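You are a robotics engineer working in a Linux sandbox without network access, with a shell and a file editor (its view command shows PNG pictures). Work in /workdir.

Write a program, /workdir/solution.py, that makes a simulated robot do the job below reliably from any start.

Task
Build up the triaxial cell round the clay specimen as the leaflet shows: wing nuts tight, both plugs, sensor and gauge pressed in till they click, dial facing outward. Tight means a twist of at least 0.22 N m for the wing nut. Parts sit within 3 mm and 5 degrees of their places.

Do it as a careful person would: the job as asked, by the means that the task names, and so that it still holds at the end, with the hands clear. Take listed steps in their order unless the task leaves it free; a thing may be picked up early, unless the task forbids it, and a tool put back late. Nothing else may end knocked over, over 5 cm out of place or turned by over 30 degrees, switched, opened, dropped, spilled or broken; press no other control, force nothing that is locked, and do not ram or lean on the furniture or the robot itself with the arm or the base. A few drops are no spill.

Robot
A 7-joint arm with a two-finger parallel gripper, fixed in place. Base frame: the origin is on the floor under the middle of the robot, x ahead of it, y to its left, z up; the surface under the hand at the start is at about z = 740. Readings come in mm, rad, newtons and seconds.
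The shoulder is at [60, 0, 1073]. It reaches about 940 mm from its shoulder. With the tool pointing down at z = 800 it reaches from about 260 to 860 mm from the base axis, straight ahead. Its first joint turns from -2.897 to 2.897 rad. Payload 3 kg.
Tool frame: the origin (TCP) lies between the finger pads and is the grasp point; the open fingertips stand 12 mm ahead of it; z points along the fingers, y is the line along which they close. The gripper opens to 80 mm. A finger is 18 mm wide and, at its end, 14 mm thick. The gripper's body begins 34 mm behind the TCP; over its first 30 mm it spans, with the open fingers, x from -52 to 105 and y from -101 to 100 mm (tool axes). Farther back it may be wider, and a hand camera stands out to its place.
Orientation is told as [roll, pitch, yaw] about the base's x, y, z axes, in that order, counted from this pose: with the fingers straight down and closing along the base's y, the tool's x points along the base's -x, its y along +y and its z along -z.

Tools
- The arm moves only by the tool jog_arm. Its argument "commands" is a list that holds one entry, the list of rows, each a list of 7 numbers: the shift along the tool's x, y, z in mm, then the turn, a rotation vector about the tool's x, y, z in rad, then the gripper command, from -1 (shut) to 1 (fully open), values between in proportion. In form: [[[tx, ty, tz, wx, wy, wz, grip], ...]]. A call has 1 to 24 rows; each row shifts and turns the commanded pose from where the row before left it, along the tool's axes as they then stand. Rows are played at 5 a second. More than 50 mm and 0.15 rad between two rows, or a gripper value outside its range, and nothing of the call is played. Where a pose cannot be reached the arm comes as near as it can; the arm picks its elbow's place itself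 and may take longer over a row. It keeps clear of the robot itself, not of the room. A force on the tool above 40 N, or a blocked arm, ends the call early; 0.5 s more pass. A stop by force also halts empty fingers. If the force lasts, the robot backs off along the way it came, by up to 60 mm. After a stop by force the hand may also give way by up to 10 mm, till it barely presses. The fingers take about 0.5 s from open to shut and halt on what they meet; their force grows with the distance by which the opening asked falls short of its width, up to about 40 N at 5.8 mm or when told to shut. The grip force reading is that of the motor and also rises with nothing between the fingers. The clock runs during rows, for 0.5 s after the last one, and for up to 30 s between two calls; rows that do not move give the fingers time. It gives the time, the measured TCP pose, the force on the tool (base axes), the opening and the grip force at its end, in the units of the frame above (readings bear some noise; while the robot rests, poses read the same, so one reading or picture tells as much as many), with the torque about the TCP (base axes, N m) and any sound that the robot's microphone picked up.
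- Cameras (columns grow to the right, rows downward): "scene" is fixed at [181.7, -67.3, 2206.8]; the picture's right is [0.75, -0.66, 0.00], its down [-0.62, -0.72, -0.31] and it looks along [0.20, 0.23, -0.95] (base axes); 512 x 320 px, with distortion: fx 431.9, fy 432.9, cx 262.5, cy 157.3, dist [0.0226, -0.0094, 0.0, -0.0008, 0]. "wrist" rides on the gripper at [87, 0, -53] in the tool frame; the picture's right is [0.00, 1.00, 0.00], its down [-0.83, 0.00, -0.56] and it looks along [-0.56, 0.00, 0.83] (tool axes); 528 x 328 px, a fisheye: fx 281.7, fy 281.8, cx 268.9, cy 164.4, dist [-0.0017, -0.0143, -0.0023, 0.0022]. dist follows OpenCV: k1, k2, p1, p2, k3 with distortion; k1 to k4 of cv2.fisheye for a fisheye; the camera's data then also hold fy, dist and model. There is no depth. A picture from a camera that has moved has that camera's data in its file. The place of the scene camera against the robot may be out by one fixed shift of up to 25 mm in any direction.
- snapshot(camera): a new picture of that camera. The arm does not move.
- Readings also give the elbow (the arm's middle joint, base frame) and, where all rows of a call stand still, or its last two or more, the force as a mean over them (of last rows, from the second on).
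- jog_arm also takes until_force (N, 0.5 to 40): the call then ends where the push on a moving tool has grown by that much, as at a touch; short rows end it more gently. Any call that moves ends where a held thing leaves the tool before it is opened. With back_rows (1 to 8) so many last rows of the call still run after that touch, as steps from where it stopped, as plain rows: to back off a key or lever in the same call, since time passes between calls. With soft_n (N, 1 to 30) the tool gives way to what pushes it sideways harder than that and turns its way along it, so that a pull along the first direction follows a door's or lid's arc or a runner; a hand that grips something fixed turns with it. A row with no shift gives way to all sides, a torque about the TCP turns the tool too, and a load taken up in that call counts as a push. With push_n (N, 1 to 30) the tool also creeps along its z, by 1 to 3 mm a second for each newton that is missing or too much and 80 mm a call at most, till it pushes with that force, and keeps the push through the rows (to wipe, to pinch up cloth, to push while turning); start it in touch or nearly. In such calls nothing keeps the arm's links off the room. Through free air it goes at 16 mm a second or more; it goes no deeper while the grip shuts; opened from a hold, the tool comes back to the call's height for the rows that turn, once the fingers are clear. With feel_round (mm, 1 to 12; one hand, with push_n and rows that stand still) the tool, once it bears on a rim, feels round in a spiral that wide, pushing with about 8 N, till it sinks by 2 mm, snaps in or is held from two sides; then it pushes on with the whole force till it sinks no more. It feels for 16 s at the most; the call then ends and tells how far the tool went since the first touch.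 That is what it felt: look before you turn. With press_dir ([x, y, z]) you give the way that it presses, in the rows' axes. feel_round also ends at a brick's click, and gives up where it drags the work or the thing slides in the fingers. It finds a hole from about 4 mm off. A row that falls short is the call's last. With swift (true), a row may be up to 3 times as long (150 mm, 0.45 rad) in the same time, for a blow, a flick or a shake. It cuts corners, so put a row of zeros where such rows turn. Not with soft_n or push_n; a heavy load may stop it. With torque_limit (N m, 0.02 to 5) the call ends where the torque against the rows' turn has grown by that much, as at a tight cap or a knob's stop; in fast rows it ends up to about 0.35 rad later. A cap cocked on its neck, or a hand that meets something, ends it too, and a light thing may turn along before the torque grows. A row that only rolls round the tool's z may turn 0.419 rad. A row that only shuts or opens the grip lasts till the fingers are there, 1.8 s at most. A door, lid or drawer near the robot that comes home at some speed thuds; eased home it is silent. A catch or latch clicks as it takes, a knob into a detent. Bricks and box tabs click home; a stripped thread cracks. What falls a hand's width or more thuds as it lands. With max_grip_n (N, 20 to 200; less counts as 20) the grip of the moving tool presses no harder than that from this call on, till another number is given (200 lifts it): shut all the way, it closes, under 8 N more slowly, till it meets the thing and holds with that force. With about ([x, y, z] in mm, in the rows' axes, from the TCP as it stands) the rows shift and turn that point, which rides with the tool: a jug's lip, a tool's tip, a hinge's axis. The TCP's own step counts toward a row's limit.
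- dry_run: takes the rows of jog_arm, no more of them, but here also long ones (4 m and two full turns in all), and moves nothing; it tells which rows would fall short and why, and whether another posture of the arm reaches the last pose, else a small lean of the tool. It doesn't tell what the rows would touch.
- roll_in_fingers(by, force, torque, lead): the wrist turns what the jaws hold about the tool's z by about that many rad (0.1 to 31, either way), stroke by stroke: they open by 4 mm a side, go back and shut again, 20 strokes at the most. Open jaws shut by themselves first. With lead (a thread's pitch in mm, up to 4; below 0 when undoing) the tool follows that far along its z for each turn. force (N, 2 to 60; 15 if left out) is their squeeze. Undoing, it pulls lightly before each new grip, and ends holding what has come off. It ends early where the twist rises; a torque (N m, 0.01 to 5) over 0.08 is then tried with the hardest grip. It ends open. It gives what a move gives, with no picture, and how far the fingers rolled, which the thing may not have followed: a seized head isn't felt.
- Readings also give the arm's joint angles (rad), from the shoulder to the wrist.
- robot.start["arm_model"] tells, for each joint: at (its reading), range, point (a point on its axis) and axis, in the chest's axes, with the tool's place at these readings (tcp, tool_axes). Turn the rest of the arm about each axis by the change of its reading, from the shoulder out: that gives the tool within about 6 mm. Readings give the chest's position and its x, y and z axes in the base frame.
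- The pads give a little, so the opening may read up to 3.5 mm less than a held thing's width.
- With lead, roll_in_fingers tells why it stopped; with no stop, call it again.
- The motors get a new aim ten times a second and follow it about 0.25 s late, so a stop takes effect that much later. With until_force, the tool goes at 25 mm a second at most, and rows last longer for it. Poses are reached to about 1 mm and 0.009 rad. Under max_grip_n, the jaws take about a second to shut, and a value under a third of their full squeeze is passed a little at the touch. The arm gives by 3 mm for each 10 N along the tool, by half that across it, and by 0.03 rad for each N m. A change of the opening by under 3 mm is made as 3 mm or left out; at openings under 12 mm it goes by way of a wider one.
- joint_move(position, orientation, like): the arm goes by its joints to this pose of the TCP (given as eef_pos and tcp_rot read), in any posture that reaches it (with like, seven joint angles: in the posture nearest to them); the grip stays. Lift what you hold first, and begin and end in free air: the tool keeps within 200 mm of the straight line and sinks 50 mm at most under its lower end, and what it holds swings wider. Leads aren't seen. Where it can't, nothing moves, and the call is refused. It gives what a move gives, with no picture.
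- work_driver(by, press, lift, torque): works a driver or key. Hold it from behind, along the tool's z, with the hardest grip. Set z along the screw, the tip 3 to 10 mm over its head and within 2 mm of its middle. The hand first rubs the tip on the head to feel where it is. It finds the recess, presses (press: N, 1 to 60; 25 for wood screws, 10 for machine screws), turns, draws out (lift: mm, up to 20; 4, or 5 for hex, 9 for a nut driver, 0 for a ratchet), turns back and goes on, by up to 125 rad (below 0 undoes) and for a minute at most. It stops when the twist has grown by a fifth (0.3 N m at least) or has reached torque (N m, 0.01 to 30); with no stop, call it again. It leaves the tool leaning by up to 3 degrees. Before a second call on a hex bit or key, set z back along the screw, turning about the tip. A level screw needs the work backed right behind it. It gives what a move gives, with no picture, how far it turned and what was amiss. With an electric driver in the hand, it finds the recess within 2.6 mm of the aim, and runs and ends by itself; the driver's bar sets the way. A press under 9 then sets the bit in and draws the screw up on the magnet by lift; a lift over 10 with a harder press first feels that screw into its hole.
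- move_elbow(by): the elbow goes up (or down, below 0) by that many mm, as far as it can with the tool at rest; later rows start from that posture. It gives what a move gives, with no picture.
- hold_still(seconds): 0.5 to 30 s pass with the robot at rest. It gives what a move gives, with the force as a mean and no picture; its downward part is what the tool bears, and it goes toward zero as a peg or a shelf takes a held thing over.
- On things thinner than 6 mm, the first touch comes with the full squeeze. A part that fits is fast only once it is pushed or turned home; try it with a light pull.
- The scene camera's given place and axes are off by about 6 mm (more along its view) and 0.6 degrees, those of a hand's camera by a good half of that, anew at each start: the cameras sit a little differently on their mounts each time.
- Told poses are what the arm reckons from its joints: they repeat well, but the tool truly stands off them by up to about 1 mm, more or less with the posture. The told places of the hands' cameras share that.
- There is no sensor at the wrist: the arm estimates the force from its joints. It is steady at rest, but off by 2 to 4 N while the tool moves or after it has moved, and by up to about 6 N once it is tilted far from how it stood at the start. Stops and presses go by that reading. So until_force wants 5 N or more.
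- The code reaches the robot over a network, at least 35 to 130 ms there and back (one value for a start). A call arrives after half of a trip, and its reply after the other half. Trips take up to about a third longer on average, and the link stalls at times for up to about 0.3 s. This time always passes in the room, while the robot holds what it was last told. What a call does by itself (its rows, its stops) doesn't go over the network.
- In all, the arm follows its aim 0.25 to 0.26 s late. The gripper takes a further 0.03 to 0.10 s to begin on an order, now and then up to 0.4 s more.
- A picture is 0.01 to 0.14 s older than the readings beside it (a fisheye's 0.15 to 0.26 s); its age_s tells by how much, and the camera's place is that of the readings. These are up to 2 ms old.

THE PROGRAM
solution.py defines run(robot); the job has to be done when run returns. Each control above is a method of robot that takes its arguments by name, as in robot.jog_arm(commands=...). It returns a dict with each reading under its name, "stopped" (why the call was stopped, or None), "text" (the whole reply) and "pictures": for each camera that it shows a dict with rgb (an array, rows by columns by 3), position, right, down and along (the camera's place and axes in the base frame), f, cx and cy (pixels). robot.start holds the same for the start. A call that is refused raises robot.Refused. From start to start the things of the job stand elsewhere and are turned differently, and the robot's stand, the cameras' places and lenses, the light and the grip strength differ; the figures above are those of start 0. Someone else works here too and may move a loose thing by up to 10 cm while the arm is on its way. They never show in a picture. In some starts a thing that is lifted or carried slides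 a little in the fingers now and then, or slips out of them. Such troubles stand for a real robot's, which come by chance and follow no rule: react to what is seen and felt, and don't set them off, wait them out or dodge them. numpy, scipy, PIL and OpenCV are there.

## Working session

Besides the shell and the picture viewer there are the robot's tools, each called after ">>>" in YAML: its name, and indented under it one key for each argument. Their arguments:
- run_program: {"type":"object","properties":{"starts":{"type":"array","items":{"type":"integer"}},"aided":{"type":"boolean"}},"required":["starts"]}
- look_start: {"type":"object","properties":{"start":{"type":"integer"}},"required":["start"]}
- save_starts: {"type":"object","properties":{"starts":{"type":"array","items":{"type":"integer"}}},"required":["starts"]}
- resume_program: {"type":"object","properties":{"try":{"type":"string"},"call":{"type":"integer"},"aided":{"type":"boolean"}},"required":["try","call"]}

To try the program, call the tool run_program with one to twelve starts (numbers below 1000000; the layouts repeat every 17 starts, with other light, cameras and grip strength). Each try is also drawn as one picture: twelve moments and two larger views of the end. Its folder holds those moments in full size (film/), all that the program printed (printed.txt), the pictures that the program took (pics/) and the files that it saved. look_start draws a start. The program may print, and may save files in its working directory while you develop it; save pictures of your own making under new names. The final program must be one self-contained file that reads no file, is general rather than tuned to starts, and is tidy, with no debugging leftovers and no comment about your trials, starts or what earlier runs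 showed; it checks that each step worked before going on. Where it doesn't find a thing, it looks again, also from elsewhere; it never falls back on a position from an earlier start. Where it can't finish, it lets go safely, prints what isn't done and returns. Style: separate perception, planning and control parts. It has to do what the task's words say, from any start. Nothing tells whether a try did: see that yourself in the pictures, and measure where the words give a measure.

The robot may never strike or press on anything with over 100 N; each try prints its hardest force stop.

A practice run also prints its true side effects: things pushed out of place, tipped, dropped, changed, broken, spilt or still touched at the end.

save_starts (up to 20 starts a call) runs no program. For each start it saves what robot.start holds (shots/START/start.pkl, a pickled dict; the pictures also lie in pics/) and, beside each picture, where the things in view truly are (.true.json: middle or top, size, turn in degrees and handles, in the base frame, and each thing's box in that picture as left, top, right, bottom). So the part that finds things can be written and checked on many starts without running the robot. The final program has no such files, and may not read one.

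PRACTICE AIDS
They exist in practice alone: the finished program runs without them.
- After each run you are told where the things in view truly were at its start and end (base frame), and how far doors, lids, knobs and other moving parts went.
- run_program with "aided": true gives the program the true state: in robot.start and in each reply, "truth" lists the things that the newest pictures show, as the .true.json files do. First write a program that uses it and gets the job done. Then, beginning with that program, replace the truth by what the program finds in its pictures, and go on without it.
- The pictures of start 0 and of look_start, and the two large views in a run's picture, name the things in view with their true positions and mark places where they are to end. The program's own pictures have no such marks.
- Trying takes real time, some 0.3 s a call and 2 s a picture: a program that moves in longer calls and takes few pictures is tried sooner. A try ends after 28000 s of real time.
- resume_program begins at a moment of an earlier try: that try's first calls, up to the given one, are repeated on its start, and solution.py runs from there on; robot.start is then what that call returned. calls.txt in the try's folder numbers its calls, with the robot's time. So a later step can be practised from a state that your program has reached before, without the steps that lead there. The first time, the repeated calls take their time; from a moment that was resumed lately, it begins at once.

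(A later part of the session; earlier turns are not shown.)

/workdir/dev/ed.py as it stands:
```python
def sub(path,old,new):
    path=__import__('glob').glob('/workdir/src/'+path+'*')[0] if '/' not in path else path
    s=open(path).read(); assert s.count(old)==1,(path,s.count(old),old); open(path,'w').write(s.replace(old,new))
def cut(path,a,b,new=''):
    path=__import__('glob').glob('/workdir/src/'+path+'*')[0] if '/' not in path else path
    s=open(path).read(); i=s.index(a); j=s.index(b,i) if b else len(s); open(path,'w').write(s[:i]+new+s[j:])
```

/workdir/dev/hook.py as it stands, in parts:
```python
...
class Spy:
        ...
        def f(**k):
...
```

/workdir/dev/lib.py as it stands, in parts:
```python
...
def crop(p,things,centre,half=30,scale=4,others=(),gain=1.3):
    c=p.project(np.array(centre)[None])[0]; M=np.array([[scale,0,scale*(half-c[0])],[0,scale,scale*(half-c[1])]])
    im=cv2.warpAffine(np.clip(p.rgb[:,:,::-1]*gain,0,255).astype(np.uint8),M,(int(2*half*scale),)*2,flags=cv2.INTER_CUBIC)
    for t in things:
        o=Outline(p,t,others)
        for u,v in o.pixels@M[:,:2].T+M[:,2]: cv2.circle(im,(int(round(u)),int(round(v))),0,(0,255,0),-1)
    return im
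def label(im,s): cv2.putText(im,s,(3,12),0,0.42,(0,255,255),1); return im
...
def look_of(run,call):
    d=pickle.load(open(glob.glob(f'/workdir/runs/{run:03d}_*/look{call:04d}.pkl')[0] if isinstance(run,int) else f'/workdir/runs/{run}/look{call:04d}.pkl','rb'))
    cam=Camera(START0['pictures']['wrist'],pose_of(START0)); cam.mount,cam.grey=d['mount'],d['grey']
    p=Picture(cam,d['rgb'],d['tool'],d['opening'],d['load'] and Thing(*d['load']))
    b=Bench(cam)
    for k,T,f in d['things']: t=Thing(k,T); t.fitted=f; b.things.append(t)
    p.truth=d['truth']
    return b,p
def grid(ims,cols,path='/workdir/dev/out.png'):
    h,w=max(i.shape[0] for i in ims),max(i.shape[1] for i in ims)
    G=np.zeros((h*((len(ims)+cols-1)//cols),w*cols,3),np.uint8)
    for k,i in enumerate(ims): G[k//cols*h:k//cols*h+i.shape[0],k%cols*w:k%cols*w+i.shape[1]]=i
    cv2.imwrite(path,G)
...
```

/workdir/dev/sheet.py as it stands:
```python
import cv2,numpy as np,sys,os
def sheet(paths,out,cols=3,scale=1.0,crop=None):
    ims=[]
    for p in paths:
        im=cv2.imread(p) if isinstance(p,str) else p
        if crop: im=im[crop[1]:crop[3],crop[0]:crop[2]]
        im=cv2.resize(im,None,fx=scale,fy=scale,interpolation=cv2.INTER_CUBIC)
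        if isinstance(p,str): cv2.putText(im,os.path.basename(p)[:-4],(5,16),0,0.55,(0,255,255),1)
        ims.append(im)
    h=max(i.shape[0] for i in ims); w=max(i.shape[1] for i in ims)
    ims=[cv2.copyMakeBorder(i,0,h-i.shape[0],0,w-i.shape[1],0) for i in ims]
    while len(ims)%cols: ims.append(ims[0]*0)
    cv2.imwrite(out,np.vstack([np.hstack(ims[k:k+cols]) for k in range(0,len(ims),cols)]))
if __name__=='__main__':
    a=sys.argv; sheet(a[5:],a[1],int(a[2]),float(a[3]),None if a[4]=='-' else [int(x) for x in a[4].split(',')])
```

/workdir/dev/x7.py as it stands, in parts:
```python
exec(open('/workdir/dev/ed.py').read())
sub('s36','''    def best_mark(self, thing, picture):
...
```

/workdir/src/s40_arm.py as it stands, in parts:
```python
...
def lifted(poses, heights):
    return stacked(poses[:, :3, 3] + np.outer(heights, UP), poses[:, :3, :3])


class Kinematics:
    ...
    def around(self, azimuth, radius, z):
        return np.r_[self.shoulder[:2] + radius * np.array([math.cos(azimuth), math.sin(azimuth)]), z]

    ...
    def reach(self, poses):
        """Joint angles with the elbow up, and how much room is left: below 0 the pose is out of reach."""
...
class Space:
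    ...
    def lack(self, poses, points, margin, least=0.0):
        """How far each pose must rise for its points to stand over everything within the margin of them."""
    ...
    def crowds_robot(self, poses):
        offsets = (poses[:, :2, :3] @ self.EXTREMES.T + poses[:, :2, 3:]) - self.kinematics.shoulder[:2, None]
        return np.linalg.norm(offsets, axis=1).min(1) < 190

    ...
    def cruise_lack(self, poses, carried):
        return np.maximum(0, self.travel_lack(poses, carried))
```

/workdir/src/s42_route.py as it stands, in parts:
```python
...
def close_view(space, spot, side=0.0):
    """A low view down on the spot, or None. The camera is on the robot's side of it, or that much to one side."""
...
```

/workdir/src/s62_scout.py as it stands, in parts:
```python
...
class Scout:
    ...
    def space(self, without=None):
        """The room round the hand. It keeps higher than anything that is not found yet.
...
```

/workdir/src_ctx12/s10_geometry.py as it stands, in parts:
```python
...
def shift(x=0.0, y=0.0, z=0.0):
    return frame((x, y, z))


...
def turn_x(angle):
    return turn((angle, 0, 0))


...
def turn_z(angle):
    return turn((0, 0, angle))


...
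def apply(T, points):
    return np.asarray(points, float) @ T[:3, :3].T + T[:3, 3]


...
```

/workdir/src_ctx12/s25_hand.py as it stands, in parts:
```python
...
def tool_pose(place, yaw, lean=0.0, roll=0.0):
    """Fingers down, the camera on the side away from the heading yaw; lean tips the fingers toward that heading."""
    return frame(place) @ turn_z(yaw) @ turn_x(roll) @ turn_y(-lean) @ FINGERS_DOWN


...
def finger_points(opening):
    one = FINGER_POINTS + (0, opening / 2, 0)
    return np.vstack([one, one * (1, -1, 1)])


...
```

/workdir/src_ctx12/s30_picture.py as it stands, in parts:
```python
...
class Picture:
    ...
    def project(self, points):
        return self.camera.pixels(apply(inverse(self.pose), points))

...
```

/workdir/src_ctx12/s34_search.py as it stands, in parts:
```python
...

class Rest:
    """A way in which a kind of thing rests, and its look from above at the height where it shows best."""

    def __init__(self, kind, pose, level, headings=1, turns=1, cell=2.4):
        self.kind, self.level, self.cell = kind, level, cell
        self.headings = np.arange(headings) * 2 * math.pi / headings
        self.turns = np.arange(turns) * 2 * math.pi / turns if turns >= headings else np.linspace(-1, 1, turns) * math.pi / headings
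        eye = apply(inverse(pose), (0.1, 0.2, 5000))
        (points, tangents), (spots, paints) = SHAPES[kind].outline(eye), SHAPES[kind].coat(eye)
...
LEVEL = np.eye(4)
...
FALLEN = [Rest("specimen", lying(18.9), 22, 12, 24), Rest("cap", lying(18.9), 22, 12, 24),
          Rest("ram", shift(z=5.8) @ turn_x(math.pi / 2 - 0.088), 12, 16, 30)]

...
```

```bash
cd /workdir; ls runs/045_start1013/look1{50,51}* runs/045_start1018/look21[45]* runs/045_start1013/look10[89]* | tr '\n' ' ' | sed 's/runs\/045_start//g'; cat > dev/v13.py <<'E'
exec(open('/workdir/dev/lib.py').read())
ims=[]
for spec in sys.argv[1:]:
    run,at,half,calls=spec.split(':'); at=np.array(eval(at),float); half=int(half)
    L=sorted(int(f[-8:-4]) for f in glob.glob(f'/workdir/runs/{run}/look*.pkl'))
    for c in [c for c in L if c<=int(calls)][-3:]:
        b,p=look_of(run,c); ims.append(label(crop(p,[],at,half,130/half,gain=1.5),f'{run[-4:]} {c}'))
grid(ims,6)
E
python3 dev/v13.py 045_start1013:550,-214,752:110:1093 045_start1013:709,-128,749:70:1517 045_start1018:544,139,759:60:2157 045_start1018:326,509,792:110:197
```

```text
1013/look1081.pkl 1013/look1085.pkl 1013/look1089.pkl 1013/look1093.pkl 1013/look1098.pkl 1013/look1501.pkl 1013/look1505.pkl 1013/look1509.pkl 1013/look1513.pkl 1013/look1517.pkl 1018/look2141.pkl 1018/look2145.pkl 1018/look2149.pkl 1018/look2153.pkl 1018/look2157.pkl 
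```

View /workdir/dev/out.png

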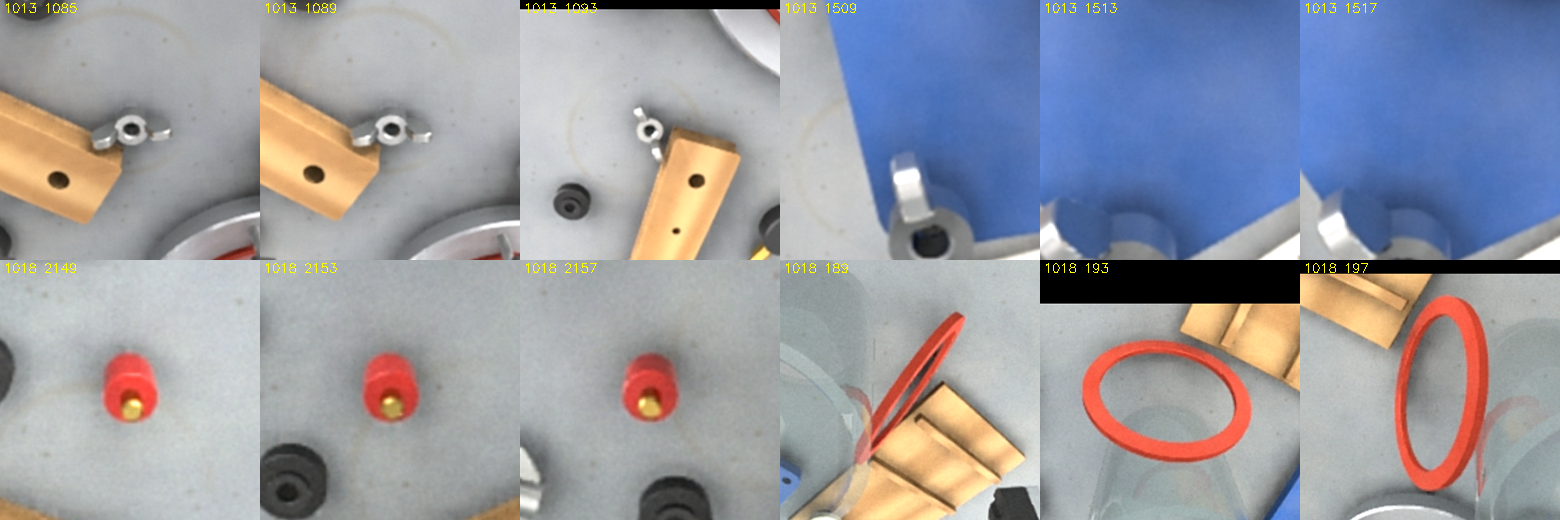

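```bash
cd /workdir; cat src/s52_plan.py
```

```text
# ============================================================================
# Planning, 4: the leaflet's steps, and the transfers that bring a part to its seat
# ============================================================================

class Seat:
    """A part's place on its host, the way it goes in, and how far over that place it is let go."""

    def __init__(self, name, kind, host, place, way, release=0.0):
        self.name, self.kind, self.host, self.place, self.way, self.release = name, kind, host, place, way, release
        self.part = None

    def pose(self, bench):
        return bench.one(self.host).pose @ shift(*self.place)


def leaflet_seats():
    specimen, upper_disc, cap = PEDESTAL_TOP + DISC_THICK + np.cumsum([0, 76, DISC_THICK])
    wall = PLATE_TOP + RING_THICK
    head = wall + WALL_HEIGHT - HEAD_UNDER
    return [Seat("sealing ring", "ring", "base", (0, 0, PLATE_TOP), "set", 12.0),
            Seat("lower disc", "disc", "base", (0, 0, PEDESTAL_TOP), "set"),
            Seat("specimen", "specimen", "base", (0, 0, specimen), "set"),
            Seat("upper disc", "disc", "base", (0, 0, upper_disc), "set"),
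            Seat("loading cap", "cap", "base", (0, 0, cap), "set"),
            Seat("ball", "ball", "base", (0, 0, cap + 23), "drop", 3.5),
            Seat("cell wall", "wall", "base", (0, 0, wall), "slide"),
            Seat("cell head", "head", "base", (0, 0, head), "slide"),
            *[Seat(f"wing nut {k + 1}", "nut", "head", (*place, HEAD_TOP), "screw", 7.0) for k, place in enumerate(ROD_PLACES)],
            Seat("vent plug", "vent plug", "head", (*VENT_PLACE, HEAD_TOP - 8), "press"),
            Seat("loading ram", "ram", "head", (0, 0, cap + 30 - head), "slide"),
            *[Seat(kind, kind, "base", (*place, PORT_TOP - STEM), "press") for kind, place in PORT_PLACES.items()]]


ANY_SPIN = [turn_z(angle) for angle in np.radians(range(0, 360, 15))]
HALF_TURNS = ANY_SPIN[::12]
TOPPLING = [shift(z=9.5 * abs(math.sin(tilt))) @ turn_x(tilt) @ spin for tilt in (0.0, -0.22, 0.22, -0.48, 0.48) for spin in HALF_TURNS]
SPARES = ((11.0, 0.0), (6.0, 4.0))
CRAMPED = np.array([np.inf, 12.0, 5.0, 1.5, 0.0])
EASY_SPAN, STRAIN = np.array([(1.6, 0, 0.3, 0, 1.5, 0, 0), (10, 0, 8, 0, 6, 0, 0)])


class Stand:
    """A pose in which a part can be left, the spins about its z that make no difference, and the way it gets there."""

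    def __init__(self, pose, spins, way="set", host=None, cost=0.0):
        self.pose, self.spins, self.way, self.host, self.cost = pose, spins, way, host, cost


def own_spins(kind, pose):
    if kind in ("head", "gauge"):
        return [LEVEL]
    if kind == "specimen" and abs(pose[2, 2]) < 0.5:
        return HALF_TURNS + [shift(z=2 * SHAPES[kind].middle[2]) @ turn_x(math.pi) @ spin for spin in HALF_TURNS]
    return HALF_TURNS if kind == "nut" or abs(pose[2, 2]) < 0.5 else ANY_SPIN


def respun(part, like):
    """Of the poses in which the part would look the same, the one that is nearest to the given one."""
    spins = own_spins(part.kind, part.pose)
    if spins is ANY_SPIN:
        spins = [turn_z(heading(part.pose[:3, :3].T @ like[:3, 0]))]
    return min((part.pose @ spin for spin in spins), key=lambda pose: gap(pose, like)[1])


class Transfer:
    """One pick and place. For each end: the part's pose, spun to suit the hold, and the opening of the free fingers."""

    def __init__(self, hold, start, stand, end, cost):
        self.hold, self.stand, self.cost = hold, stand, cost
        (self.start, self.start_opening), (self.end, self.end_opening) = start, end


class Planner:
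    """Finds the cheapest chain of transfers for a part, by way of free places on the bench and holes in the rack."""

    def __init__(self, space, bench, part):
        self.space, self.bench, self.part = space, bench, part
        self.start = Stand(part.pose, own_spins(part.kind, part.pose))
        usual, self.holds = holds_for(part)
        if self.holds:
            self.rate([self.start])
            fair = [self.holds[k] for k in np.argsort(self.start.arrivals)[:60] if np.isfinite(self.start.arrivals[k])]
            usual += [hold for hold in fair if hold.clears(part.shape)][:24]
        self.holds = usual

    def free_spots(self, count=4):
        """Open places on the bench that are in easy reach and not far from the part."""
        kinematics, others = self.space.kinematics, self.bench.besides(self.part)
        spots = np.mgrid[0:900:15, -900:900:15, TABLE_Z:TABLE_Z + 1].reshape(3, -1).T
        radii = np.linalg.norm(spots[:, :2] - kinematics.shoulder[:2], axis=1)
        keep = (radii > 330) & (radii < 760) & (outside(self.bench.footprint, spots) < -0.7 * self.part.shape.size)
        spots, radii, room = spots[keep], radii[keep], np.inf
        points = np.vstack([apply(other.pose, other.shape.skin[::3]) for other in others])
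        for height in (-5, 45, 70, 110, 150):
            apart = KDTree(points[points[:, 2] > TABLE_Z + height, :2]).query(spots[:, :2])[0]
            room = np.minimum(room, apart - max(height - 10, 0) / 2 - self.part.shape.size)
        for _, place in self.bench.traces:
            room = np.minimum(room, np.linalg.norm(spots - place, axis=1) - self.part.shape.size - 40)
        costs = 0.1 * np.maximum(70 - room, 0) + np.abs(radii - 540) / 120
        costs += np.linalg.norm(spots - self.part.middle, axis=1) / 300 + np.where(room < 8, np.inf, 0)
        chosen = []
        while len(chosen) < count and np.isfinite(costs.min(initial=np.inf)):
            chosen.append((spots[costs.argmin()], 0.3 * costs.min()))
            costs[np.linalg.norm(spots - chosen[-1][0], axis=1) < 70] = np.inf
        return chosen

    def bench_stands(self):
        kind, stands = self.part.kind, []
        rests = [shift(z=-SHAPES[kind].skin[:, 2].min())] * (kind not in RACKED)
        if kind in RACKED and kind != "ram" or kind == "nut":
            rests += [lying(GRIPS[kind][2], roll) for roll in (0, math.pi)[:1 + (kind == "gauge")]]
        if self.part.leaning:
            rests.append(raised(self.part.pose, -self.part.bottom))
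        for (spot, cost), rest in itertools.product(self.free_spots(), rests):
            middle = apply(rest, SHAPES[kind].middle) * (1, 1, 0)
            spins = TOPPLING if kind == "nut" and rest[2, 2] > 0.9 else own_spins(kind, rest)
            stands += [Stand(frame(spot) @ yaw @ frame(-middle) @ rest, spins, cost=cost)
                       for yaw in ([LEVEL] if spins is ANY_SPIN else ANY_SPIN[::2])]
        return stands

    def rack_stands(self):
        kind, rack = self.part.kind, self.bench.one("rack")
        if kind not in RACKED or rack is None:
            return []
        stands = [Stand(rack.pose @ shift(x, 0, RACK_TOP - RACKED[kind][1]) @ yaw, own_spins(kind, LEVEL), "slide", rack, 4.0)
                  for x, radius in RACK_HOLES if radius == RACKED[kind][0] for yaw in (ANY_SPIN if kind == "gauge" else [LEVEL])]
        others = [other for other in self.bench.besides(self.part) if other is not rack]
        return [stand for stand in stands if all(overlap(Thing(kind, stand.pose), other) < 0.01 for other in others)]

    def ease(self, tools, holds):
        """For each tool pose, how hard it is for hand and arm to work there, and the opening that suits it."""
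        space, costs, openings = self.space, np.full(len(tools), np.inf), np.zeros(len(tools))
        widths = np.array([hold.width for hold in holds])
        fine = (tools[:, 2, 2] < 0.1) & (np.linalg.norm(tools[:, :3, 3] - 207 * tools[:, :3, 2] - space.kinematics.shoulder, axis=1) < 810)
        for width, (spare, extra) in itertools.product(set(widths), SPARES):
            chosen = np.flatnonzero(fine & (widths == width) & (costs > extra))
            if len(chosen):
                opening = holds[chosen[0]].slack(spare)
                cost = extra + CRAMPED[space.grade(tools[chosen], np.vstack([finger_points(opening), finger_points(width)]))]
                openings[chosen[cost < costs[chosen]]] = opening
                costs[chosen] = np.minimum(costs[chosen], cost)
        chosen = np.flatnonzero(np.isfinite(costs))
        if len(chosen):
            q, room = space.kinematics.reach(tools[chosen])
            rises = space.cruise_lack(tools[chosen], finger_points(80)) + max(self.part.shape.size, 60)
            room = np.minimum(room, space.kinematics.solve(lifted(tools[chosen], rises), q, 15)[1])
            costs[chosen] += np.maximum(np.abs(q) - EASY_SPAN, 0) @ STRAIN + 0.4 * np.abs(q[:, 4])
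            costs[chosen] += 25 * np.maximum(0.35 - room, 0) + 5 * np.maximum(tools[chosen, 2, 2] + 0.55, 0)
            costs[chosen[(room < 0.02) | (space.arm_lack(q) > -5)]] = np.inf
        return costs, openings

    def rate(self, stands):
        """For each stand and hold: the cost of working there, and the spin and the opening that go with it."""
        spins = [stand.pose @ np.array(stand.spins) for stand in stands]
        poses = np.array([hold.pose for hold in self.holds])
        tools = (np.concatenate(spins)[:, None] @ poses).reshape(-1, 4, 4)
        costs, openings = (values.reshape(-1, len(poses)) for values in self.ease(tools, self.holds * (len(tools) // len(poses))))
        first, columns = 0, np.arange(len(poses))
        for stand, choices in zip(stands, spins):
            best = first + costs[first:first + len(choices)].argmin(0)
            stand.costs, stand.ends = costs[best, columns], list(zip(choices[best - first], openings[best, columns]))
            stand.arrivals = stand.costs + [hold.cost for hold in self.holds] + stand.cost + 12
            stand.arrivals[[stand.host is not None and not hold.exact for hold in self.holds]] = np.inf
            first += len(choices)

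    def access(self):
        """How hard it is to take the part where it is."""
        self.rate([self.start])
        return float(self.start.arrivals.min()) - 12

    def upright_hold(self):
        """The easiest exact hold on the part where it is, with the part's pose that goes with it."""
        self.rate([self.start])
        k = np.argmin(np.where([hold.exact and hold.cost == 0 for hold in self.holds], self.start.costs, np.inf))
        return self.holds[k], self.start.ends[k][0]

    def first_transfer(self, goal=None):
        """The first transfer on the way to the goal, or to any other place if there is no goal. None if there is none."""
        start = self.start
        self.rate([start] + [goal] * bool(goal))
        for tool in self.part.shunned:
            start.costs = start.costs + [15 * (gap(pose @ hold.pose, tool)[1] < 0.4) for hold, (pose, _) in zip(self.holds, start.ends)]
        stands, further = [goal] * bool(goal), [0.0] * bool(goal)
        if not goal or (start.costs + goal.arrivals).min() > 26:
            stops = self.bench_stands() + self.rack_stands()
            if stops:
                self.rate(stops)
                stands, further = stands + stops, further + list(self.remaining(stops, goal))
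        if not stands:
            return None
        totals = start.costs + np.array([stand.arrivals + cost for stand, cost in zip(stands, further)])
        k, h = np.unravel_index(totals.argmin(), totals.shape)
        return Transfer(self.holds[h], start.ends[h], stands[k], stands[k].ends[h], totals[k, h]) if np.isfinite(totals[k, h]) else None

    @staticmethod
    def remaining(stops, goal):
        """For each stop, the cost of the rest of the way: by one more transfer or up to three."""
        if not goal:
            return np.zeros(len(stops))
        costs, arrivals = np.array([stop.costs for stop in stops]), np.array([stop.arrivals for stop in stops])
        rest = (costs + goal.arrivals).min(1)
        for _ in range(2):
            rest = np.minimum(rest, (costs + (arrivals + rest[:, None]).min(0)).min(1))
        return rest


def foreseen(bench, seats, part):
    """The things round a part as they will stand when the seats that come before its own are filled."""
    things = bench.besides(part)
    for seat in itertools.takewhile(lambda seat: seat.kind != part.kind, (seat for seat in seats if not seat.part)):
        things = [thing for thing in things if thing.fitted or thing.kind != seat.kind]
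        host = next(thing for thing in things if thing.kind == seat.host)
        things.append(Thing(seat.kind, host.pose @ shift(*seat.place)))
        things[-1].fitted = True
    return things


def blockers(kinematics, bench, part):
    """The loose parts near a part: first those without which it is easiest to take."""
    def access_without(other):
        return Planner(Space(kinematics, [t for t in bench.besides(part) if t is not other]), bench, part).access()
    near = [other for other in bench.besides(part) if other.kind in GRIPS and not other.fitted
            and np.linalg.norm(other.middle - part.middle) < 60 + other.shape.size + other.middle[2] - TABLE_Z]
    return sorted(near, key=lambda other: (access_without(other), np.linalg.norm(other.middle - part.middle)))


def goal_of(seat, bench):
    spins = [LEVEL] if seat.kind in ("head", "gauge") else ANY_SPIN
    return Stand(raised(seat.pose(bench), seat.release), spins, seat.way, bench.one(seat.host))
```

```bash
cd /workdir; grep -n "def close_view" -A32 src/s42_route.py; cat src/s50_holds.py
```

```text
80:def close_view(space, spot, side=0.0):
81-    """A low view down on the spot, or None. The camera is on the robot's side of it, or that much to one side."""
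82-    kinematics = space.kinematics
83-    azimuth, radius = kinematics.azimuth(spot), kinematics.radius(spot)
84-    place = kinematics.around(azimuth, np.clip(radius, 330, 760), spot[2] + 110)
85-    lean = float(np.clip((radius - 730) / 350, 0, 0.5))
86-    swings = np.array([0, -0.5, 0.5, -1.0, 1.0])
87-    poses = np.array([tool_pose(place, azimuth, lean) @ turn_z(side + swing) for swing in swings])
88-    rises = space.cruise_lack(poses, finger_points(80))
89-    poses = lifted(poses, rises)
90-    fine = (kinematics.reach(poses)[1] > 0.05) & ~space.crowds_robot(poses)
91-    return poses[np.where(fine, rises + 25 * np.abs(swings), np.inf).argmin()] if fine.any() else None
92-
93-
94-def easiest(space, poses, opening):
95-    """Of these tool poses, the one that leaves fingers, hand and arm the most room just over it, and leans the least."""
96-    poses = np.array(poses)
97-    q, room = space.kinematics.reach(poses)
98-    grades = space.grade(lifted(poses, np.full(len(poses), 3.0)), finger_points(opening))
99-    return poses[np.argmax(2 * np.sqrt(grades) + 10 * np.minimum(room, 0.4) - 5 * (space.arm_lack(q) > -5) - 8 * poses[:, 2, 2])]
100-
101-
102-def touching(point):
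103-    """Poses in which the shut fingers touch a point from above: with their ends, or leaning, with an edge."""
104-    return [frame(point) @ turn_z(angle) @ turn_y(lean) @ FINGERS_DOWN @ shift(8.8 * np.sign(lean), 0, -TIP_AHEAD)
105-            for angle in np.radians(range(0, 360, 30)) for lean in (0, -0.3, 0.3, -0.6, 0.6)]
106-
107-
108-def tour(spots, start, apart=85.0):
109-    """A few places such that each spot is near one of them, in an order that makes a short way."""
110-    spots, stops = np.array(spots), []
111-    while len(spots):
112-        near = np.linalg.norm(spots[:, None, :2] - spots[:, :2], axis=2) < apart
# ============================================================================
# Planning, 3: ways to hold each part
# ============================================================================

CLOSING_ALONG_X = turn_z(math.pi / 2) @ FINGERS_DOWN
TIP_ROOM, HUB_TIPS, HUB_TOP = 1.0, 4.0, 12.0

# For each part: the opening on it, the height of the fingertips over its foot, and the height of its axis when it lies.
GRIPS = {"ring": (64.3, 1.2, None), "disc": (38.0, 1.0, None), "specimen": (38.0, 52.0, 19.0), "cap": (38.0, 2.8, 19.0),
         "ball": (14.0, -5.6, None), "wall": (66.3, 129.8, None), "head": (32.0, 20.8, None), "nut": (45.6, 3.0, 9.5),
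         "ram": (22.0, 56.0, 11.0), "vent plug": (16.0, 9.5, 8.0), "red plug": (20.0, 15.0, 10.0),
         "sensor": (22.0, 34.0, 11.0), "gauge": (50.0, 40.0, 11.0)}
HELD_FROM_INSIDE = {"ring": 70.0, "wall": 80.0}
GENTLE = {"specimen": 20.0, "ball": 20.0}


class Hold:
    """The tool's pose in a part's frame, and the opening that the fingers have on the part.

    Only an exact hold fixes the part well enough to put it into something.
    """

    def __init__(self, kind, pose, width, exact, cost):
        self.kind, self.pose, self.width, self.exact, self.cost = kind, pose, width, exact, cost

    def slack(self, spare):
        """The opening that leaves so much room to the part."""
        return self.width - 1.4 * spare if self.kind in HELD_FROM_INSIDE else min(80.0, self.width + spare)

    def takes(self, width):
        """Whether this reading of the opening fits the hold. The pads give a little."""
        return -4 < width - self.width < 2 if self.exact else max(4, self.width - 9) < width < self.width + 4

    def clears(self, shape):
        fingers = shape.distance(apply(self.pose, finger_points(self.slack(6))))
        return fingers.min() > 1 and shape.distance(apply(self.pose, HAND_POINTS)).min() > 3


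def tip_drop(lean):
    """How far the lowest corner of a fingertip lies under the TCP."""
    return TIP_AHEAD * abs(math.cos(lean)) + 8.8 * abs(math.sin(lean))


def pinches(kind, centre, lean, width, exact=True, cost=0.0):
    """A pinch along the x of the centre's frame, leaning from its z toward its -y, with the camera on either side."""
    return [Hold(kind, centre @ turn_x(lean) @ CLOSING_ALONG_X @ turn_z(flip), width, exact, cost) for flip in (0, math.pi)]


def standing_holds(kind):
    width, tips, _ = GRIPS[kind]
    holds = []
    for lean in np.radians((0, 8, 16, 24, 32, 40, 50)[:4 if kind in HELD_FROM_INSIDE else 7]):
        cost = 6 * lean ** 2
        if kind == "nut":
            holds += pinches(kind, shift(z=HUB_TIPS + tip_drop(lean)) @ turn_z(math.pi / 2), lean, 19.0, lean == 0, cost)
        else:
            holds += pinches(kind, shift(z=tips + tip_drop(lean)), lean, width, cost=cost)
    return holds


def over_the_bench(kind, tilt):
    """How far the TCP stays over the axis of a lying part, for the fingertips to clear the bench."""
    return max(0.0, tip_drop(tilt) + TIP_ROOM - GRIPS[kind][2])


def lying_holds(kind, rises=(0.0,)):
    """Holds across a part that lies with its -y upward."""
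    width, tips, _ = GRIPS[kind]
    holds = []
    for tilt, rise in itertools.product(np.radians((-50, -40, -30, -15, 0, 15, 30, 40, 50)), rises):
        lean, cost = math.pi / 2 + tilt, 1.0 + 2.5 * rise + abs(tilt)
        above = shift(y=-over_the_bench(kind, tilt) - rise)
        if kind == "gauge":
            for about in np.radians(range(-90, 90, 30)):
                holds += pinches(kind, above @ DIAL @ turn_y(about), lean, width, cost=cost + 3 * abs(about))
        elif kind == "nut":
            holds += pinches(kind, above @ shift(z=18), lean, width, False, cost)
        else:
            holds += pinches(kind, above @ shift(z=tips + tip_drop(lean)), lean, width, cost=cost)
    return holds


@functools.cache
def makeshift_holds(kind):
    """Rough holds from all sides of a lying part, for want of room: wherever the pads would bear against each other."""
    shape, holds = SHAPES[kind], []
    skin = cloud(shape.hull, 1.0)
    for about, tilt in itertools.product(np.radians(range(0, 180, 15)), np.radians(range(-45, 46, 15))):
        for side in np.arange(-5, 6) * max(4.0, shape.size / 6):
            centre = shift(0, -over_the_bench(kind, tilt), shape.middle[2]) @ turn_y(about) @ shift(z=side)
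            points = apply(inverse(centre @ turn_x(math.pi / 2 + tilt) @ CLOSING_ALONG_X), skin)
            narrow, met, wide = (points[(np.abs(points[:, 0]) < 9 + more) & (points[:, 2] < TIP_AHEAD + more)] for more in (-2, 0, 2))
            if len(narrow) < 50:
                continue
            low, high = met[:, 1].min(), met[:, 1].max()
            left, right = met[met[:, 1] < low + 0.3, ::2], met[met[:, 1] > high - 0.3, ::2]
            skew = np.linalg.norm(left[:, None] - right, axis=2).min() / (high - low)
            steep = np.ptp(wide[:, 1]) - np.ptp(narrow[:, 1])
            if skew < 0.4 and steep < 3.2 and 6 < high - low < 72:
                cost = 4 + 15 * skew + 2 * steep + abs(tilt) + 0.1 * abs(side)
                holds += pinches(kind, centre @ shift(-(low + high) / 2), math.pi / 2 + tilt, round(high - low), False, cost)
    return holds


def spun(holds, change, exact=True):
    return [Hold(hold.kind, change @ hold.pose, hold.width, hold.exact and exact, hold.cost) for hold in holds]


def levelled(part):
    """The pose that a lying part would have if it did not lean on anything, turned about where it is pinched."""
    up = part.pose[:3, 1] * np.sign(part.pose[2, 1])
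    pivot = frame((part.pose @ (DIAL if part.kind == "gauge" else shift(z=17.5)))[:3, 3])
    pose = pivot @ turn(unit(np.cross(up, UP)) * angle_between(up, UP)) @ inverse(pivot) @ part.pose
    floor = part.bottom if part.bottom > TABLE_Z + 4 else TABLE_Z
    return raised(pose, floor + GRIPS[part.kind][2] - pose[2, 3])


def holds_for(part):
    """The usual holds for the part and the makeshift ones, as far as only the fingers' pads meet it."""
    kind, usual, makeshift = part.kind, standing_holds(part.kind), []
    if GRIPS[kind][2]:
        usual += lying_holds(kind, (0.0, 2.5, 5.0) if part.leaning and kind == "gauge" else (0.0,))
        makeshift += [] if part.upright else makeshift_holds(kind)
    if kind in ("nut", "gauge"):
        usual, makeshift = usual + spun(usual, turn_z(math.pi)), makeshift + spun(makeshift, turn_z(math.pi))
        if part.leaning:
            level = inverse(part.pose) @ levelled(part)
            usual += spun(lying_holds(kind), level, False) + spun(lying_holds(kind), level @ turn_z(math.pi), False)
            makeshift = spun(makeshift, level)
    if kind == "head":
        usual = [hold for angle in np.radians(range(0, 360, 15)) for hold in spun(usual, turn_z(angle))]
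    return [hold for hold in usual if hold.clears(part.shape)], makeshift
```

```bash
cd /workdir; grep -n "^def \|^class " src/s32_fit.py src/s30_picture.py src/s10_geometry.py src/s40_arm.py | cut -d: -f3- | tr '\n' ';' | sed 's/def //g'; echo; grep -n "^def tilted" -A36 src/s32_fit.py | cut -d- -f2-; grep -n "^def sunk" -A22 src/s*.py | cut -d- -f3-;  grep -n "^class Space" -A62 src/s40_arm.py | grep -E 'def |"""' | cut -d- -f2-
```

```text
class Outline:;class FingerOutline(Outline):;hidden(points, picture, thing, others):;robust_step(rows, offsets, weights, reach, stiffness, pull):;twist_between(A, B):;settle(thing, pictures, others=(), spread=ON_A_LEVEL, axes=np.eye(3), reaches=(4, 3, 2, 1.5, 1.5), pivot=None):;comb(thing, pictures, others, turns, span, step, keep=1):;coat_in(picture, thing, others):;class Evidence:;overlap(a, b):;sunk(thing, others):;tilted(thing, pictures, others, fallen=False):;cocked(thing, pictures, others):;swivelled(gauge, picture):;fit_load(picture, taken):;best_views(thing, pictures, count=4):;align_fingers(camera, pictures):;calibrate(camera, finger_pictures, sightings, things, reaches=(4, 3, 2, 1.5, 1.5)):;class Camera:;sample(image, pixels, method=cv2.INTER_LINEAR):;edge_field(tones, floor):;doubled(normals):;likeness(tints, paint):;class Picture:;unit(v):;wrap(angle, period=2 * math.pi):;frame(place=(0, 0, 0), axes=None):;shift(x=0.0, y=0.0, z=0.0):;turn(vector):;turn_x(angle):;turn_y(angle):;turn_z(angle):;inverse(T):;apply(T, points):;turn_vector(R):;angle_between(a, b):;heading(vector):;nudged(T, twist):;raised(T, height):;between(A, B, share):;gap(A, B):;circle(count):;disk(radius):;midpoints(a, b, spacing):;slab_span(offset, slope, low, high):;round_span(origins, rays, radius):;class Rod:;class Prism:;block(x, y, z, at=None, paint=None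):;class Turned:;class Ball:;class Mark(Turned):;class Shape:;stacked(places, axes):;lifted(poses, heights):;class Kinematics:;class Space:;
180:def tilted(thing, pictures, others, fallen=False):
    """The thing as it would be if it leaned on something, where the pictures clearly bear that out; else the thing."""
    others = [other for other in others if other is not thing]
    best, merit = thing, 1.15 * Evidence(thing, pictures, others).merit
    poses = [thing.pose @ turn_z(roll) for roll in (-0.35, 0.0, 0.35) if not roll or thing.kind in ("nut", "gauge")]
    poses += [frame(thing.middle) @ turn(0.25 * axis) @ frame(-thing.middle) @ thing.pose for axis in circle(6 * fallen)]
    for pose in poses:
        trial = Thing(thing.kind, pose)
        trial.pose = raised(pose, thing.bottom - trial.bottom)
        for _ in range(3 * fallen):
            trial.pose = raised(trial.pose, sunk(trial, others))
        trial = comb(trial, pictures[:3], others, (-0.25, 0.0, 0.25), 6, 1.5)[0]
        evidence = Evidence(settle(trial, pictures, others, ANYHOW, reaches=(4, 4, 3, 3, 2, 1.5)), pictures, others)
        tilt = angle_between(trial.pose[2, :3], thing.pose[2, :3])
        if evidence.merit > merit and abs(sunk(trial, others)) < 2.5 and tilt > (0.2 if thing.kind == "nut" else 0.13):
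            best, merit = trial, evidence.merit
    return best


def cocked(thing, pictures, others):
    """A thing that stands in the rack, as it would be if it leaned in its hole."""
    def rough_merit(trial):
        outlines = [Outline(picture, trial, others) for picture in pictures[-2:]]
        return sum(outline.comb(np.zeros((1, 3)), 1.5)[0] / (20 + len(outline.points)) for outline in outlines)
    mouth = (0, 0, RACKED[thing.kind][1])
    leans = np.vstack([0.06 * k * circle(6 * k) for k in range(1, 6)])
    trials = [Thing(thing.kind, thing.pose @ frame(mouth) @ turn(lean) @ inverse(frame(mouth))) for lean in leans]
    return settle(max(trials, key=rough_merit), pictures, others, IN_A_HOLE, pivot=mouth)


def swivelled(gauge, picture):
    """The pads do not fix how a gauge is turned about the middle of its round case, but its stem shows that."""
    def stem_merit(trial):
        outline = Outline(picture, trial)
        return outline.agreement()[apply(inverse(trial.pose), outline.points)[:, 2] < 26].sum() if len(outline.points) else 0
    trials = [Thing(gauge.kind, gauge.pose @ DIAL @ turn_y(angle) @ inverse(DIAL)) for angle in np.linspace(-0.4, 0.4, 81)]
    merits = np.convolve(list(map(stem_merit, trials)), (0.25, 0.5, 0.25), "same")
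src/s32_fit.py:175:def sunk(thing, others):
    """How deep a thing would reach into the bench or into one of the others. Below 0 it would float."""
    return max([TABLE_Z - thing.bottom] + [overlap(thing, other) for other in others])


def tilted(thing, pictures, others, fallen=False):
    """The thing as it would be if it leaned on something, where the pictures clearly bear that out; else the thing."""
    others = [other for other in others if other is not thing]
    best, merit = thing, 1.15 * Evidence(thing, pictures, others).merit
    poses = [thing.pose @ turn_z(roll) for roll in (-0.35, 0.0, 0.35) if not roll or thing.kind in ("nut", "gauge")]
    poses += [frame(thing.middle) @ turn(0.25 * axis) @ frame(-thing.middle) @ thing.pose for axis in circle(6 * fallen)]
    for pose in poses:
        trial = Thing(thing.kind, pose)
        trial.pose = raised(pose, thing.bottom - trial.bottom)
        for _ in range(3 * fallen):
            trial.pose = raised(trial.pose, sunk(trial, others))
        trial = comb(trial, pictures[:3], others, (-0.25, 0.0, 0.25), 6, 1.5)[0]
        evidence = Evidence(settle(trial, pictures, others, ANYHOW, reaches=(4, 4, 3, 3, 2, 1.5)), pictures, others)
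        tilt = angle_between(trial.pose[2, :3], thing.pose[2, :3])
        if evidence.merit > merit and abs(sunk(trial, others)) < 2.5 and tilt > (0.2 if thing.kind == "nut" else 0.13):
            best, merit = trial, evidence.merit
    return best

    """The bench as a map of heights, one cell a millimetre. Where the hand has room, it can also rise freely."""
    def __init__(self, kinematics, things, headroom=80.0, perch=0.0):
        """On its way the hand stays over the headroom, and leaves room for a perch of this height on tall things."""
    def lack(self, poses, points, margin, least=0.0):
        """How far each pose must rise for its points to stand over everything within the margin of them."""
    def arm_lack(self, q):
    def crowds_robot(self, poses):
    def grade(self, poses, fingers):
        """From 0, where the hand would touch something, to 4, where it has ample room."""
    def travel_lack(self, poses, carried):
        """How far the poses lie under the height at which the hand travels safely, with the points that it carries."""
    def cruise_lack(self, poses, carried):
```

```bash
cd /workdir; sed -n '/^class Space/,$p' src/s40_arm.py | head -50; python3 - <<'E'
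exec(open('/workdir/dev/lib.py').read())
ims=[]
for run,at,c0 in (('045_start1007',(385,388,763),175),('045_start1008',(503,429,765),167),('045_start1008',(548,420,783),479),('045_start1016',(501,357,772),354),('045_start1011',(552,398,890),474)):
    L=[c for c in sorted(int(f[-8:-4]) for f in glob.glob(f'/workdir/runs/{run}/look*.pkl')) if c<=c0][-4:]
    P=[look_of(run,c)[1] for c in L]; p=min(P,key=lambda p:np.linalg.norm(p.project(np.array([at]))[0]-(264,140)))
    ims.append(crop(p,[],at,110,130/110,gain=1.4))
grid(ims,5)
E
```

```text
class Space:
    """The bench as a map of heights, one cell a millimetre. Where the hand has room, it can also rise freely."""

    MARGINS = (1, 2, 4, 7, 12, 20)
    EXTREMES = np.array([(110.0, 0, -70), (0, 104, -60), (0, -104, -60), (0, 0, 0), (-53, 0, -70), (0, 0, -200)])

    def __init__(self, kinematics, things, headroom=80.0, perch=0.0):
        """On its way the hand stays over the headroom, and leaves room for a perch of this height on tall things."""
        self.kinematics, self.headroom = kinematics, headroom
        points = np.vstack([apply(thing.pose, thing.shape.skin) for thing in things] + [[(500, 0, TABLE_Z)]])
        self.corner = np.floor(points[:, :2].min(0)) - 30
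        cells = np.rint(points[:, :2] - self.corner).astype(int)
        heights = np.zeros(cells.max(0) + 30, np.float32)
        np.maximum.at(heights, (cells[:, 0], cells[:, 1]), (points[:, 2] - TABLE_Z).astype(np.float32))
        heights = cv2.morphologyEx(heights, cv2.MORPH_CLOSE, np.ones((5, 5), np.uint8))
        self.maps, grown = {}, 0
        for margin in self.MARGINS:
            self.maps[margin] = heights = cv2.dilate(heights, disk(margin - grown))
            grown = margin
        heights += np.float32(perch) * (heights > 100)

    def lack(self, poses, points, margin, least=0.0):
        """How far each pose must rise for its points to stand over everything within the margin of them."""
        heights, lacks = self.maps[margin], []
        for chunk in np.array_split(np.asarray(poses, np.float32).reshape(-1, 4, 4), 1 + len(poses) // 100):
            x, y, z = np.swapaxes(chunk[:, :3, :3] @ points.T.astype(np.float32) + chunk[:, :3, 3:], 0, 1)
            rows = np.clip(x - np.float32(self.corner[0] - 0.5), 0, heights.shape[0] - 1).astype(np.intp)
            columns = np.clip(y - np.float32(self.corner[1] - 0.5), 0, heights.shape[1] - 1).astype(np.intp)
            lacks.append((np.maximum(heights[rows, columns], least) - z).max(1, initial=-np.inf) + TABLE_Z)
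        return np.concatenate(lacks)

    def arm_lack(self, q):
        forearm, wrist = self.kinematics.wrist_frames(q)
        return np.maximum(self.lack(forearm, FOREARM_POINTS, 12), self.lack(wrist, WRIST_POINTS, 12))

    def crowds_robot(self, poses):
        offsets = (poses[:, :2, :3] @ self.EXTREMES.T + poses[:, :2, 3:]) - self.kinematics.shoulder[:2, None]
        return np.linalg.norm(offsets, axis=1).min(1) < 190

    def grade(self, poses, fingers):
        """From 0, where the hand would touch something, to 4, where it has ample room."""
        grades, left = np.zeros(len(poses), int), np.flatnonzero(~self.crowds_robot(poses))
        for grade, (near, far) in enumerate(((1, 4), (2, 4), (4, 7), (7, 12)), 1):
            left = left[self.lack(poses[left], fingers, near) < 0.0]
            left = left[self.lack(poses[left], HAND_POINTS, far) < -1.5 * grade]
            grades[left] = grade
        return grades

    def travel_lack(self, poses, carried):
        """How far the poses lie under the height at which the hand travels safely, with the points that it carries."""
```

View /workdir/dev/out.png

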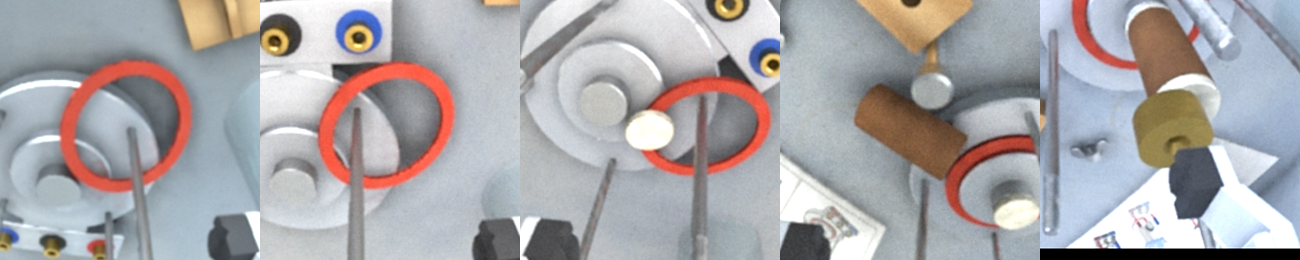

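```bash
cd /workdir; cp -r src src_ctx13
cat > /tmp/e1.py <<'E'
exec(open('/workdir/dev/ed.py').read())
cut('s42','def close_view','def easiest','''def close_view(space, spot, side=0.0):
    """A low view down on the spot, or None.

    The camera is on the robot's side of the spot, or that much to one side, unless something hides it from there.
    """
    kinematics = space.kinematics
    azimuth, radius = kinematics.azimuth(spot), kinematics.radius(spot)
    place = kinematics.around(azimuth, np.clip(radius, 330, 760), spot[2] + 110)
    lean = float(np.clip((radius - 730) / 350, 0, 0.5))
    swings = 0.5 * np.arange(-6, 7)
    poses = np.array([tool_pose(place, azimuth, lean) @ turn_z(side + swing) for swing in swings])
    rises = space.cruise_lack(poses, finger_points(80))
    poses = lifted(poses, rises)
    hidden = [space.lack([LEVEL], np.linspace(spot, apply(pose, CAMERA_PLACE), 30)[6:], 7)[0] > 20 for pose in poses]
    costs = rises + 25 * np.abs(swings) + 30 * np.maximum(np.abs(swings) - 1, 0) + 200 * np.array(hidden)
    fine = (kinematics.reach(poses)[1] > 0.05) & ~space.crowds_robot(poses)
    return poses[np.where(fine, costs, np.inf).argmin()] if fine.any() else None


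''')
sub('s34','''          Rest("ram", shift(z=5.8) @ turn_x(math.pi / 2 - 0.088), 12, 16, 30)]''','''          Rest("ram", shift(z=5.8) @ turn_x(math.pi / 2 - 0.088), 12, 16, 30), Rest("ram", upended(76), 12),
          Rest("red plug", upended(38), 22), Rest("vent plug", upended(26), 12), Rest("sensor", upended(64), 42)]''')
sub('s34','''class Rest:''','''def upended(length):
    return shift(z=length) @ turn_x(math.pi)


class Rest:''')
E
python3 /tmp/e1.py; cat src/s25_hand.py; sed -n 1,79p src/s42_route.py; cat dev/ed.py
```

```text
# ============================================================================
# The hand: its poses and its bulk, in the tool's frame
# ============================================================================

FINGERS_DOWN = frame(axes=np.diag([-1.0, 1.0, -1.0]))
TIP_AHEAD = 12.2
ALONGSIDE = frame(axes=np.array([[0.0, 1.0, 0.0], [0.0, 0.0, 1.0], [1.0, 0.0, 0.0]]))
FINGER_SOLIDS = [block((-9, 9), (0, 14.3), (-6.3, TIP_AHEAD)),
                 Prism([(7.5, -6), (17.5, -22), (25.5, -22), (14.5, -6)], -10.5, 10.5, ACROSS),
                 block((-10.5, 10.5), (17, 26), (-35, -22))]
FINGER_OUTLINE = [block((-9, 9), (0, 14.3), (-6.3, 9.4))] + FINGER_SOLIDS[1:]
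HAND_SOLIDS = [Prism([(-34, -21), (-34, 21), (-95, 32), (-135, 32), (-135, -32), (-95, -32)], -104, 104, ALONGSIDE),
               block((-53, -25), (-18, 18), (-97, -56)),
               Prism([(-61, 91), (-82, 107), (-118, 30), (-106, 30)], -15, 15, ALONGSIDE),
               Prism([(-50, 97), (-76, 114), (-97, 91), (-97, 70), (-63, 72)], -16, 16, ALONGSIDE),
               block((-37, 37), (-91, 0), (-162, -116)),
               Rod(46, -297, -116)]
WRIST_SOLIDS = [Rod(48, -125, 62, ON_ITS_BACK), block((-88, 0), (-46, 46), (-46, 54))]
FOREARM_SOLIDS = [block((-46, 46), (20, 120), (-260, 0)), Rod(68, -420, -200)]


def tool_pose(place, yaw, lean=0.0, roll=0.0):
    """Fingers down, the camera on the side away from the heading yaw; lean tips the fingers toward that heading."""
    return frame(place) @ turn_z(yaw) @ turn_x(roll) @ turn_y(-lean) @ FINGERS_DOWN


def pose_of(reading):
    return frame(reading["eef_pos"], Rotation.from_euler("xyz", reading["tcp_rot"]).as_matrix()) @ FINGERS_DOWN


def orientation_of(pose):
    return Rotation.from_matrix((pose @ FINGERS_DOWN)[:3, :3]).as_euler("xyz")


def cloud(solids, spacing):
    return np.vstack([solid.skin(spacing) for solid in solids])


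def finger_points(opening):
    one = FINGER_POINTS + (0, opening / 2, 0)
    return np.vstack([one, one * (1, -1, 1)])


FINGER_POINTS, HAND_POINTS = cloud(FINGER_SOLIDS, 4.5), cloud(HAND_SOLIDS, 12.0)
FOREARM_POINTS, WRIST_POINTS = cloud(FOREARM_SOLIDS, 28.0), cloud(WRIST_SOLIDS, 20.0)
# ============================================================================
# Planning, 2: ways through the air, and places to look from
# ============================================================================

def upper_hull(values):
    """The least concave run of values that nowhere lies under these."""
    corners = [0]
    while corners[-1] < len(values) - 1:
        last = corners[-1]
        slopes = (values[last + 1:] - values[last]) / np.arange(1, len(values) - last)
        corners.append(last + 1 + int(slopes.argmax()))
    return np.interp(np.arange(len(values)), corners, values[corners])


def cleared(space, poses, joints, carried, low):
    """The poses at heights where hand and arm clear the bench: in one arch, or as low as ramps of two in one allow."""
    marks = np.r_[0, np.cumsum(np.linalg.norm(np.diff(poses[:, :2, 3], axis=0), axis=1))]
    lacks = (space.travel_lack if low else space.cruise_lack)(poses, carried)
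    lacks[[0, -1]] = np.maximum(lacks[[0, -1]], 0)
    floors = poses[:, 2, 3] + lacks
    for _ in range(4):
        heights = (floors - 2 * np.abs(marks - marks[:, None])).max(1) if low else upper_hull(floors)
        poses = lifted(poses, heights - poses[:, 2, 3])
        lacks = space.arm_lack(space.kinematics.trace(poses, joints))
        if lacks.max() < -12:
            return poses
        floors = np.maximum(floors, heights + lacks + 25)
    return None


def routes(space, joints, start, goal, like, carried, low):
    """Ways from the start over everything on the bench to the goal, or over it. The most direct one comes first."""
    kinematics = space.kinematics
    ends = [q[0] for q, room in (kinematics.solve([goal], seed, 40) for seed in (like, joints)) if room[0] > -0.5]
    for hugging, end, pull in itertools.product((low, not low), ends, (0.0, 0.4, 0.8)):
        count = 3 + int(max(np.abs(end - joints).max() / 0.07, gap(start, goal)[0] / 15) + 20 * pull)
        shares = np.linspace(0, 1, count)[:, None]
        q = joints + shares * (end - joints)
        q[:, 1:6] += pull * np.sin(math.pi * shares) * (EASY_POSTURE[1:6] - q[:, 1:6])
        poses = kinematics.forward(q)
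        poses[0], poses[-1] = start, goal
        poses = cleared(space, poses, joints, carried, hugging)
        if poses is not None and kinematics.solve(poses, q)[1].min() > -0.2 and not space.crowds_robot(poses[2:-2]).any():
            yield list(poses)


def ways_up(space, start, top, carried):
    """Ways from the start to a place high up. Where the arm is too folded to rise, the hand must first right itself."""
    lean = angle_between(start[:3, 2], -UP) * unit(np.cross(start[:3, 2], -UP) + 1e-9)
    for share in (0.0, 0.5, 1.0):
        poses = np.array([frame(start[:3, 3]) @ turn(part * lean) @ frame(axes=start[:3, :3])
                          for part in np.linspace(0, share, 8)])
        lacks = space.lack(poses, np.vstack([HAND_POINTS, carried]), 12) + 10
        poses = lifted(poses, np.maximum.accumulate(np.maximum(lacks, 0)))
        height = max(space.cruise_lack(poses[-1:], carried)[0], top[2] - 150 - poses[-1, 2, 3])
        yield [*poses, raised(poses[-1], height), frame(top, poses[-1, :3, :3])]


def elbow_swing(space, joints, pose):
    """How far the elbow is from its highest place, and how far the arm must rise first to swing there freely."""
    kinematics = space.kinematics
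    top = kinematics.solve([pose], joints, 20)[0][0]
    q = kinematics.solve([pose] * 8, np.linspace(joints, top, 8), 4, 0.0)[0]
    elbows = kinematics.links(q)[0][3]
    return math.dist(elbows[0], elbows[-1]), max(0.0, space.arm_lack(q).max() + 20)


def suits(space, joints, pose):
    """Whether the arm gets from its posture to the pose, and has about as much room there as it can have."""
    (now, room), (best, _) = space.kinematics.solve([pose], joints, 6, 0.0), space.kinematics.reach([pose])
    return room[0] >= 0 and space.arm_lack(now)[0] <= max(-10, space.arm_lack(best)[0] + 3)


def ring_of_views(kinematics, azimuths, radius, lean):
    """High views that sweep over the bench, clear of anything that may stand on it."""
    return [tool_pose(kinematics.around(azimuth, radius, TABLE_Z + 290), azimuth, lean)
            for azimuth in azimuths if abs(azimuth) < math.radians(101)]


def sub(path,old,new):
    path=__import__('glob').glob('/workdir/src/'+path+'*')[0] if '/' not in path else path
    s=open(path).read(); assert s.count(old)==1,(path,s.count(old),old); open(path,'w').write(s.replace(old,new))
def cut(path,a,b,new=''):
    path=__import__('glob').glob('/workdir/src/'+path+'*')[0] if '/' not in path else path
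    s=open(path).read(); i=s.index(a); j=s.index(b,i) if b else len(s); open(path,'w').write(s[:i]+new+s[j:])
```

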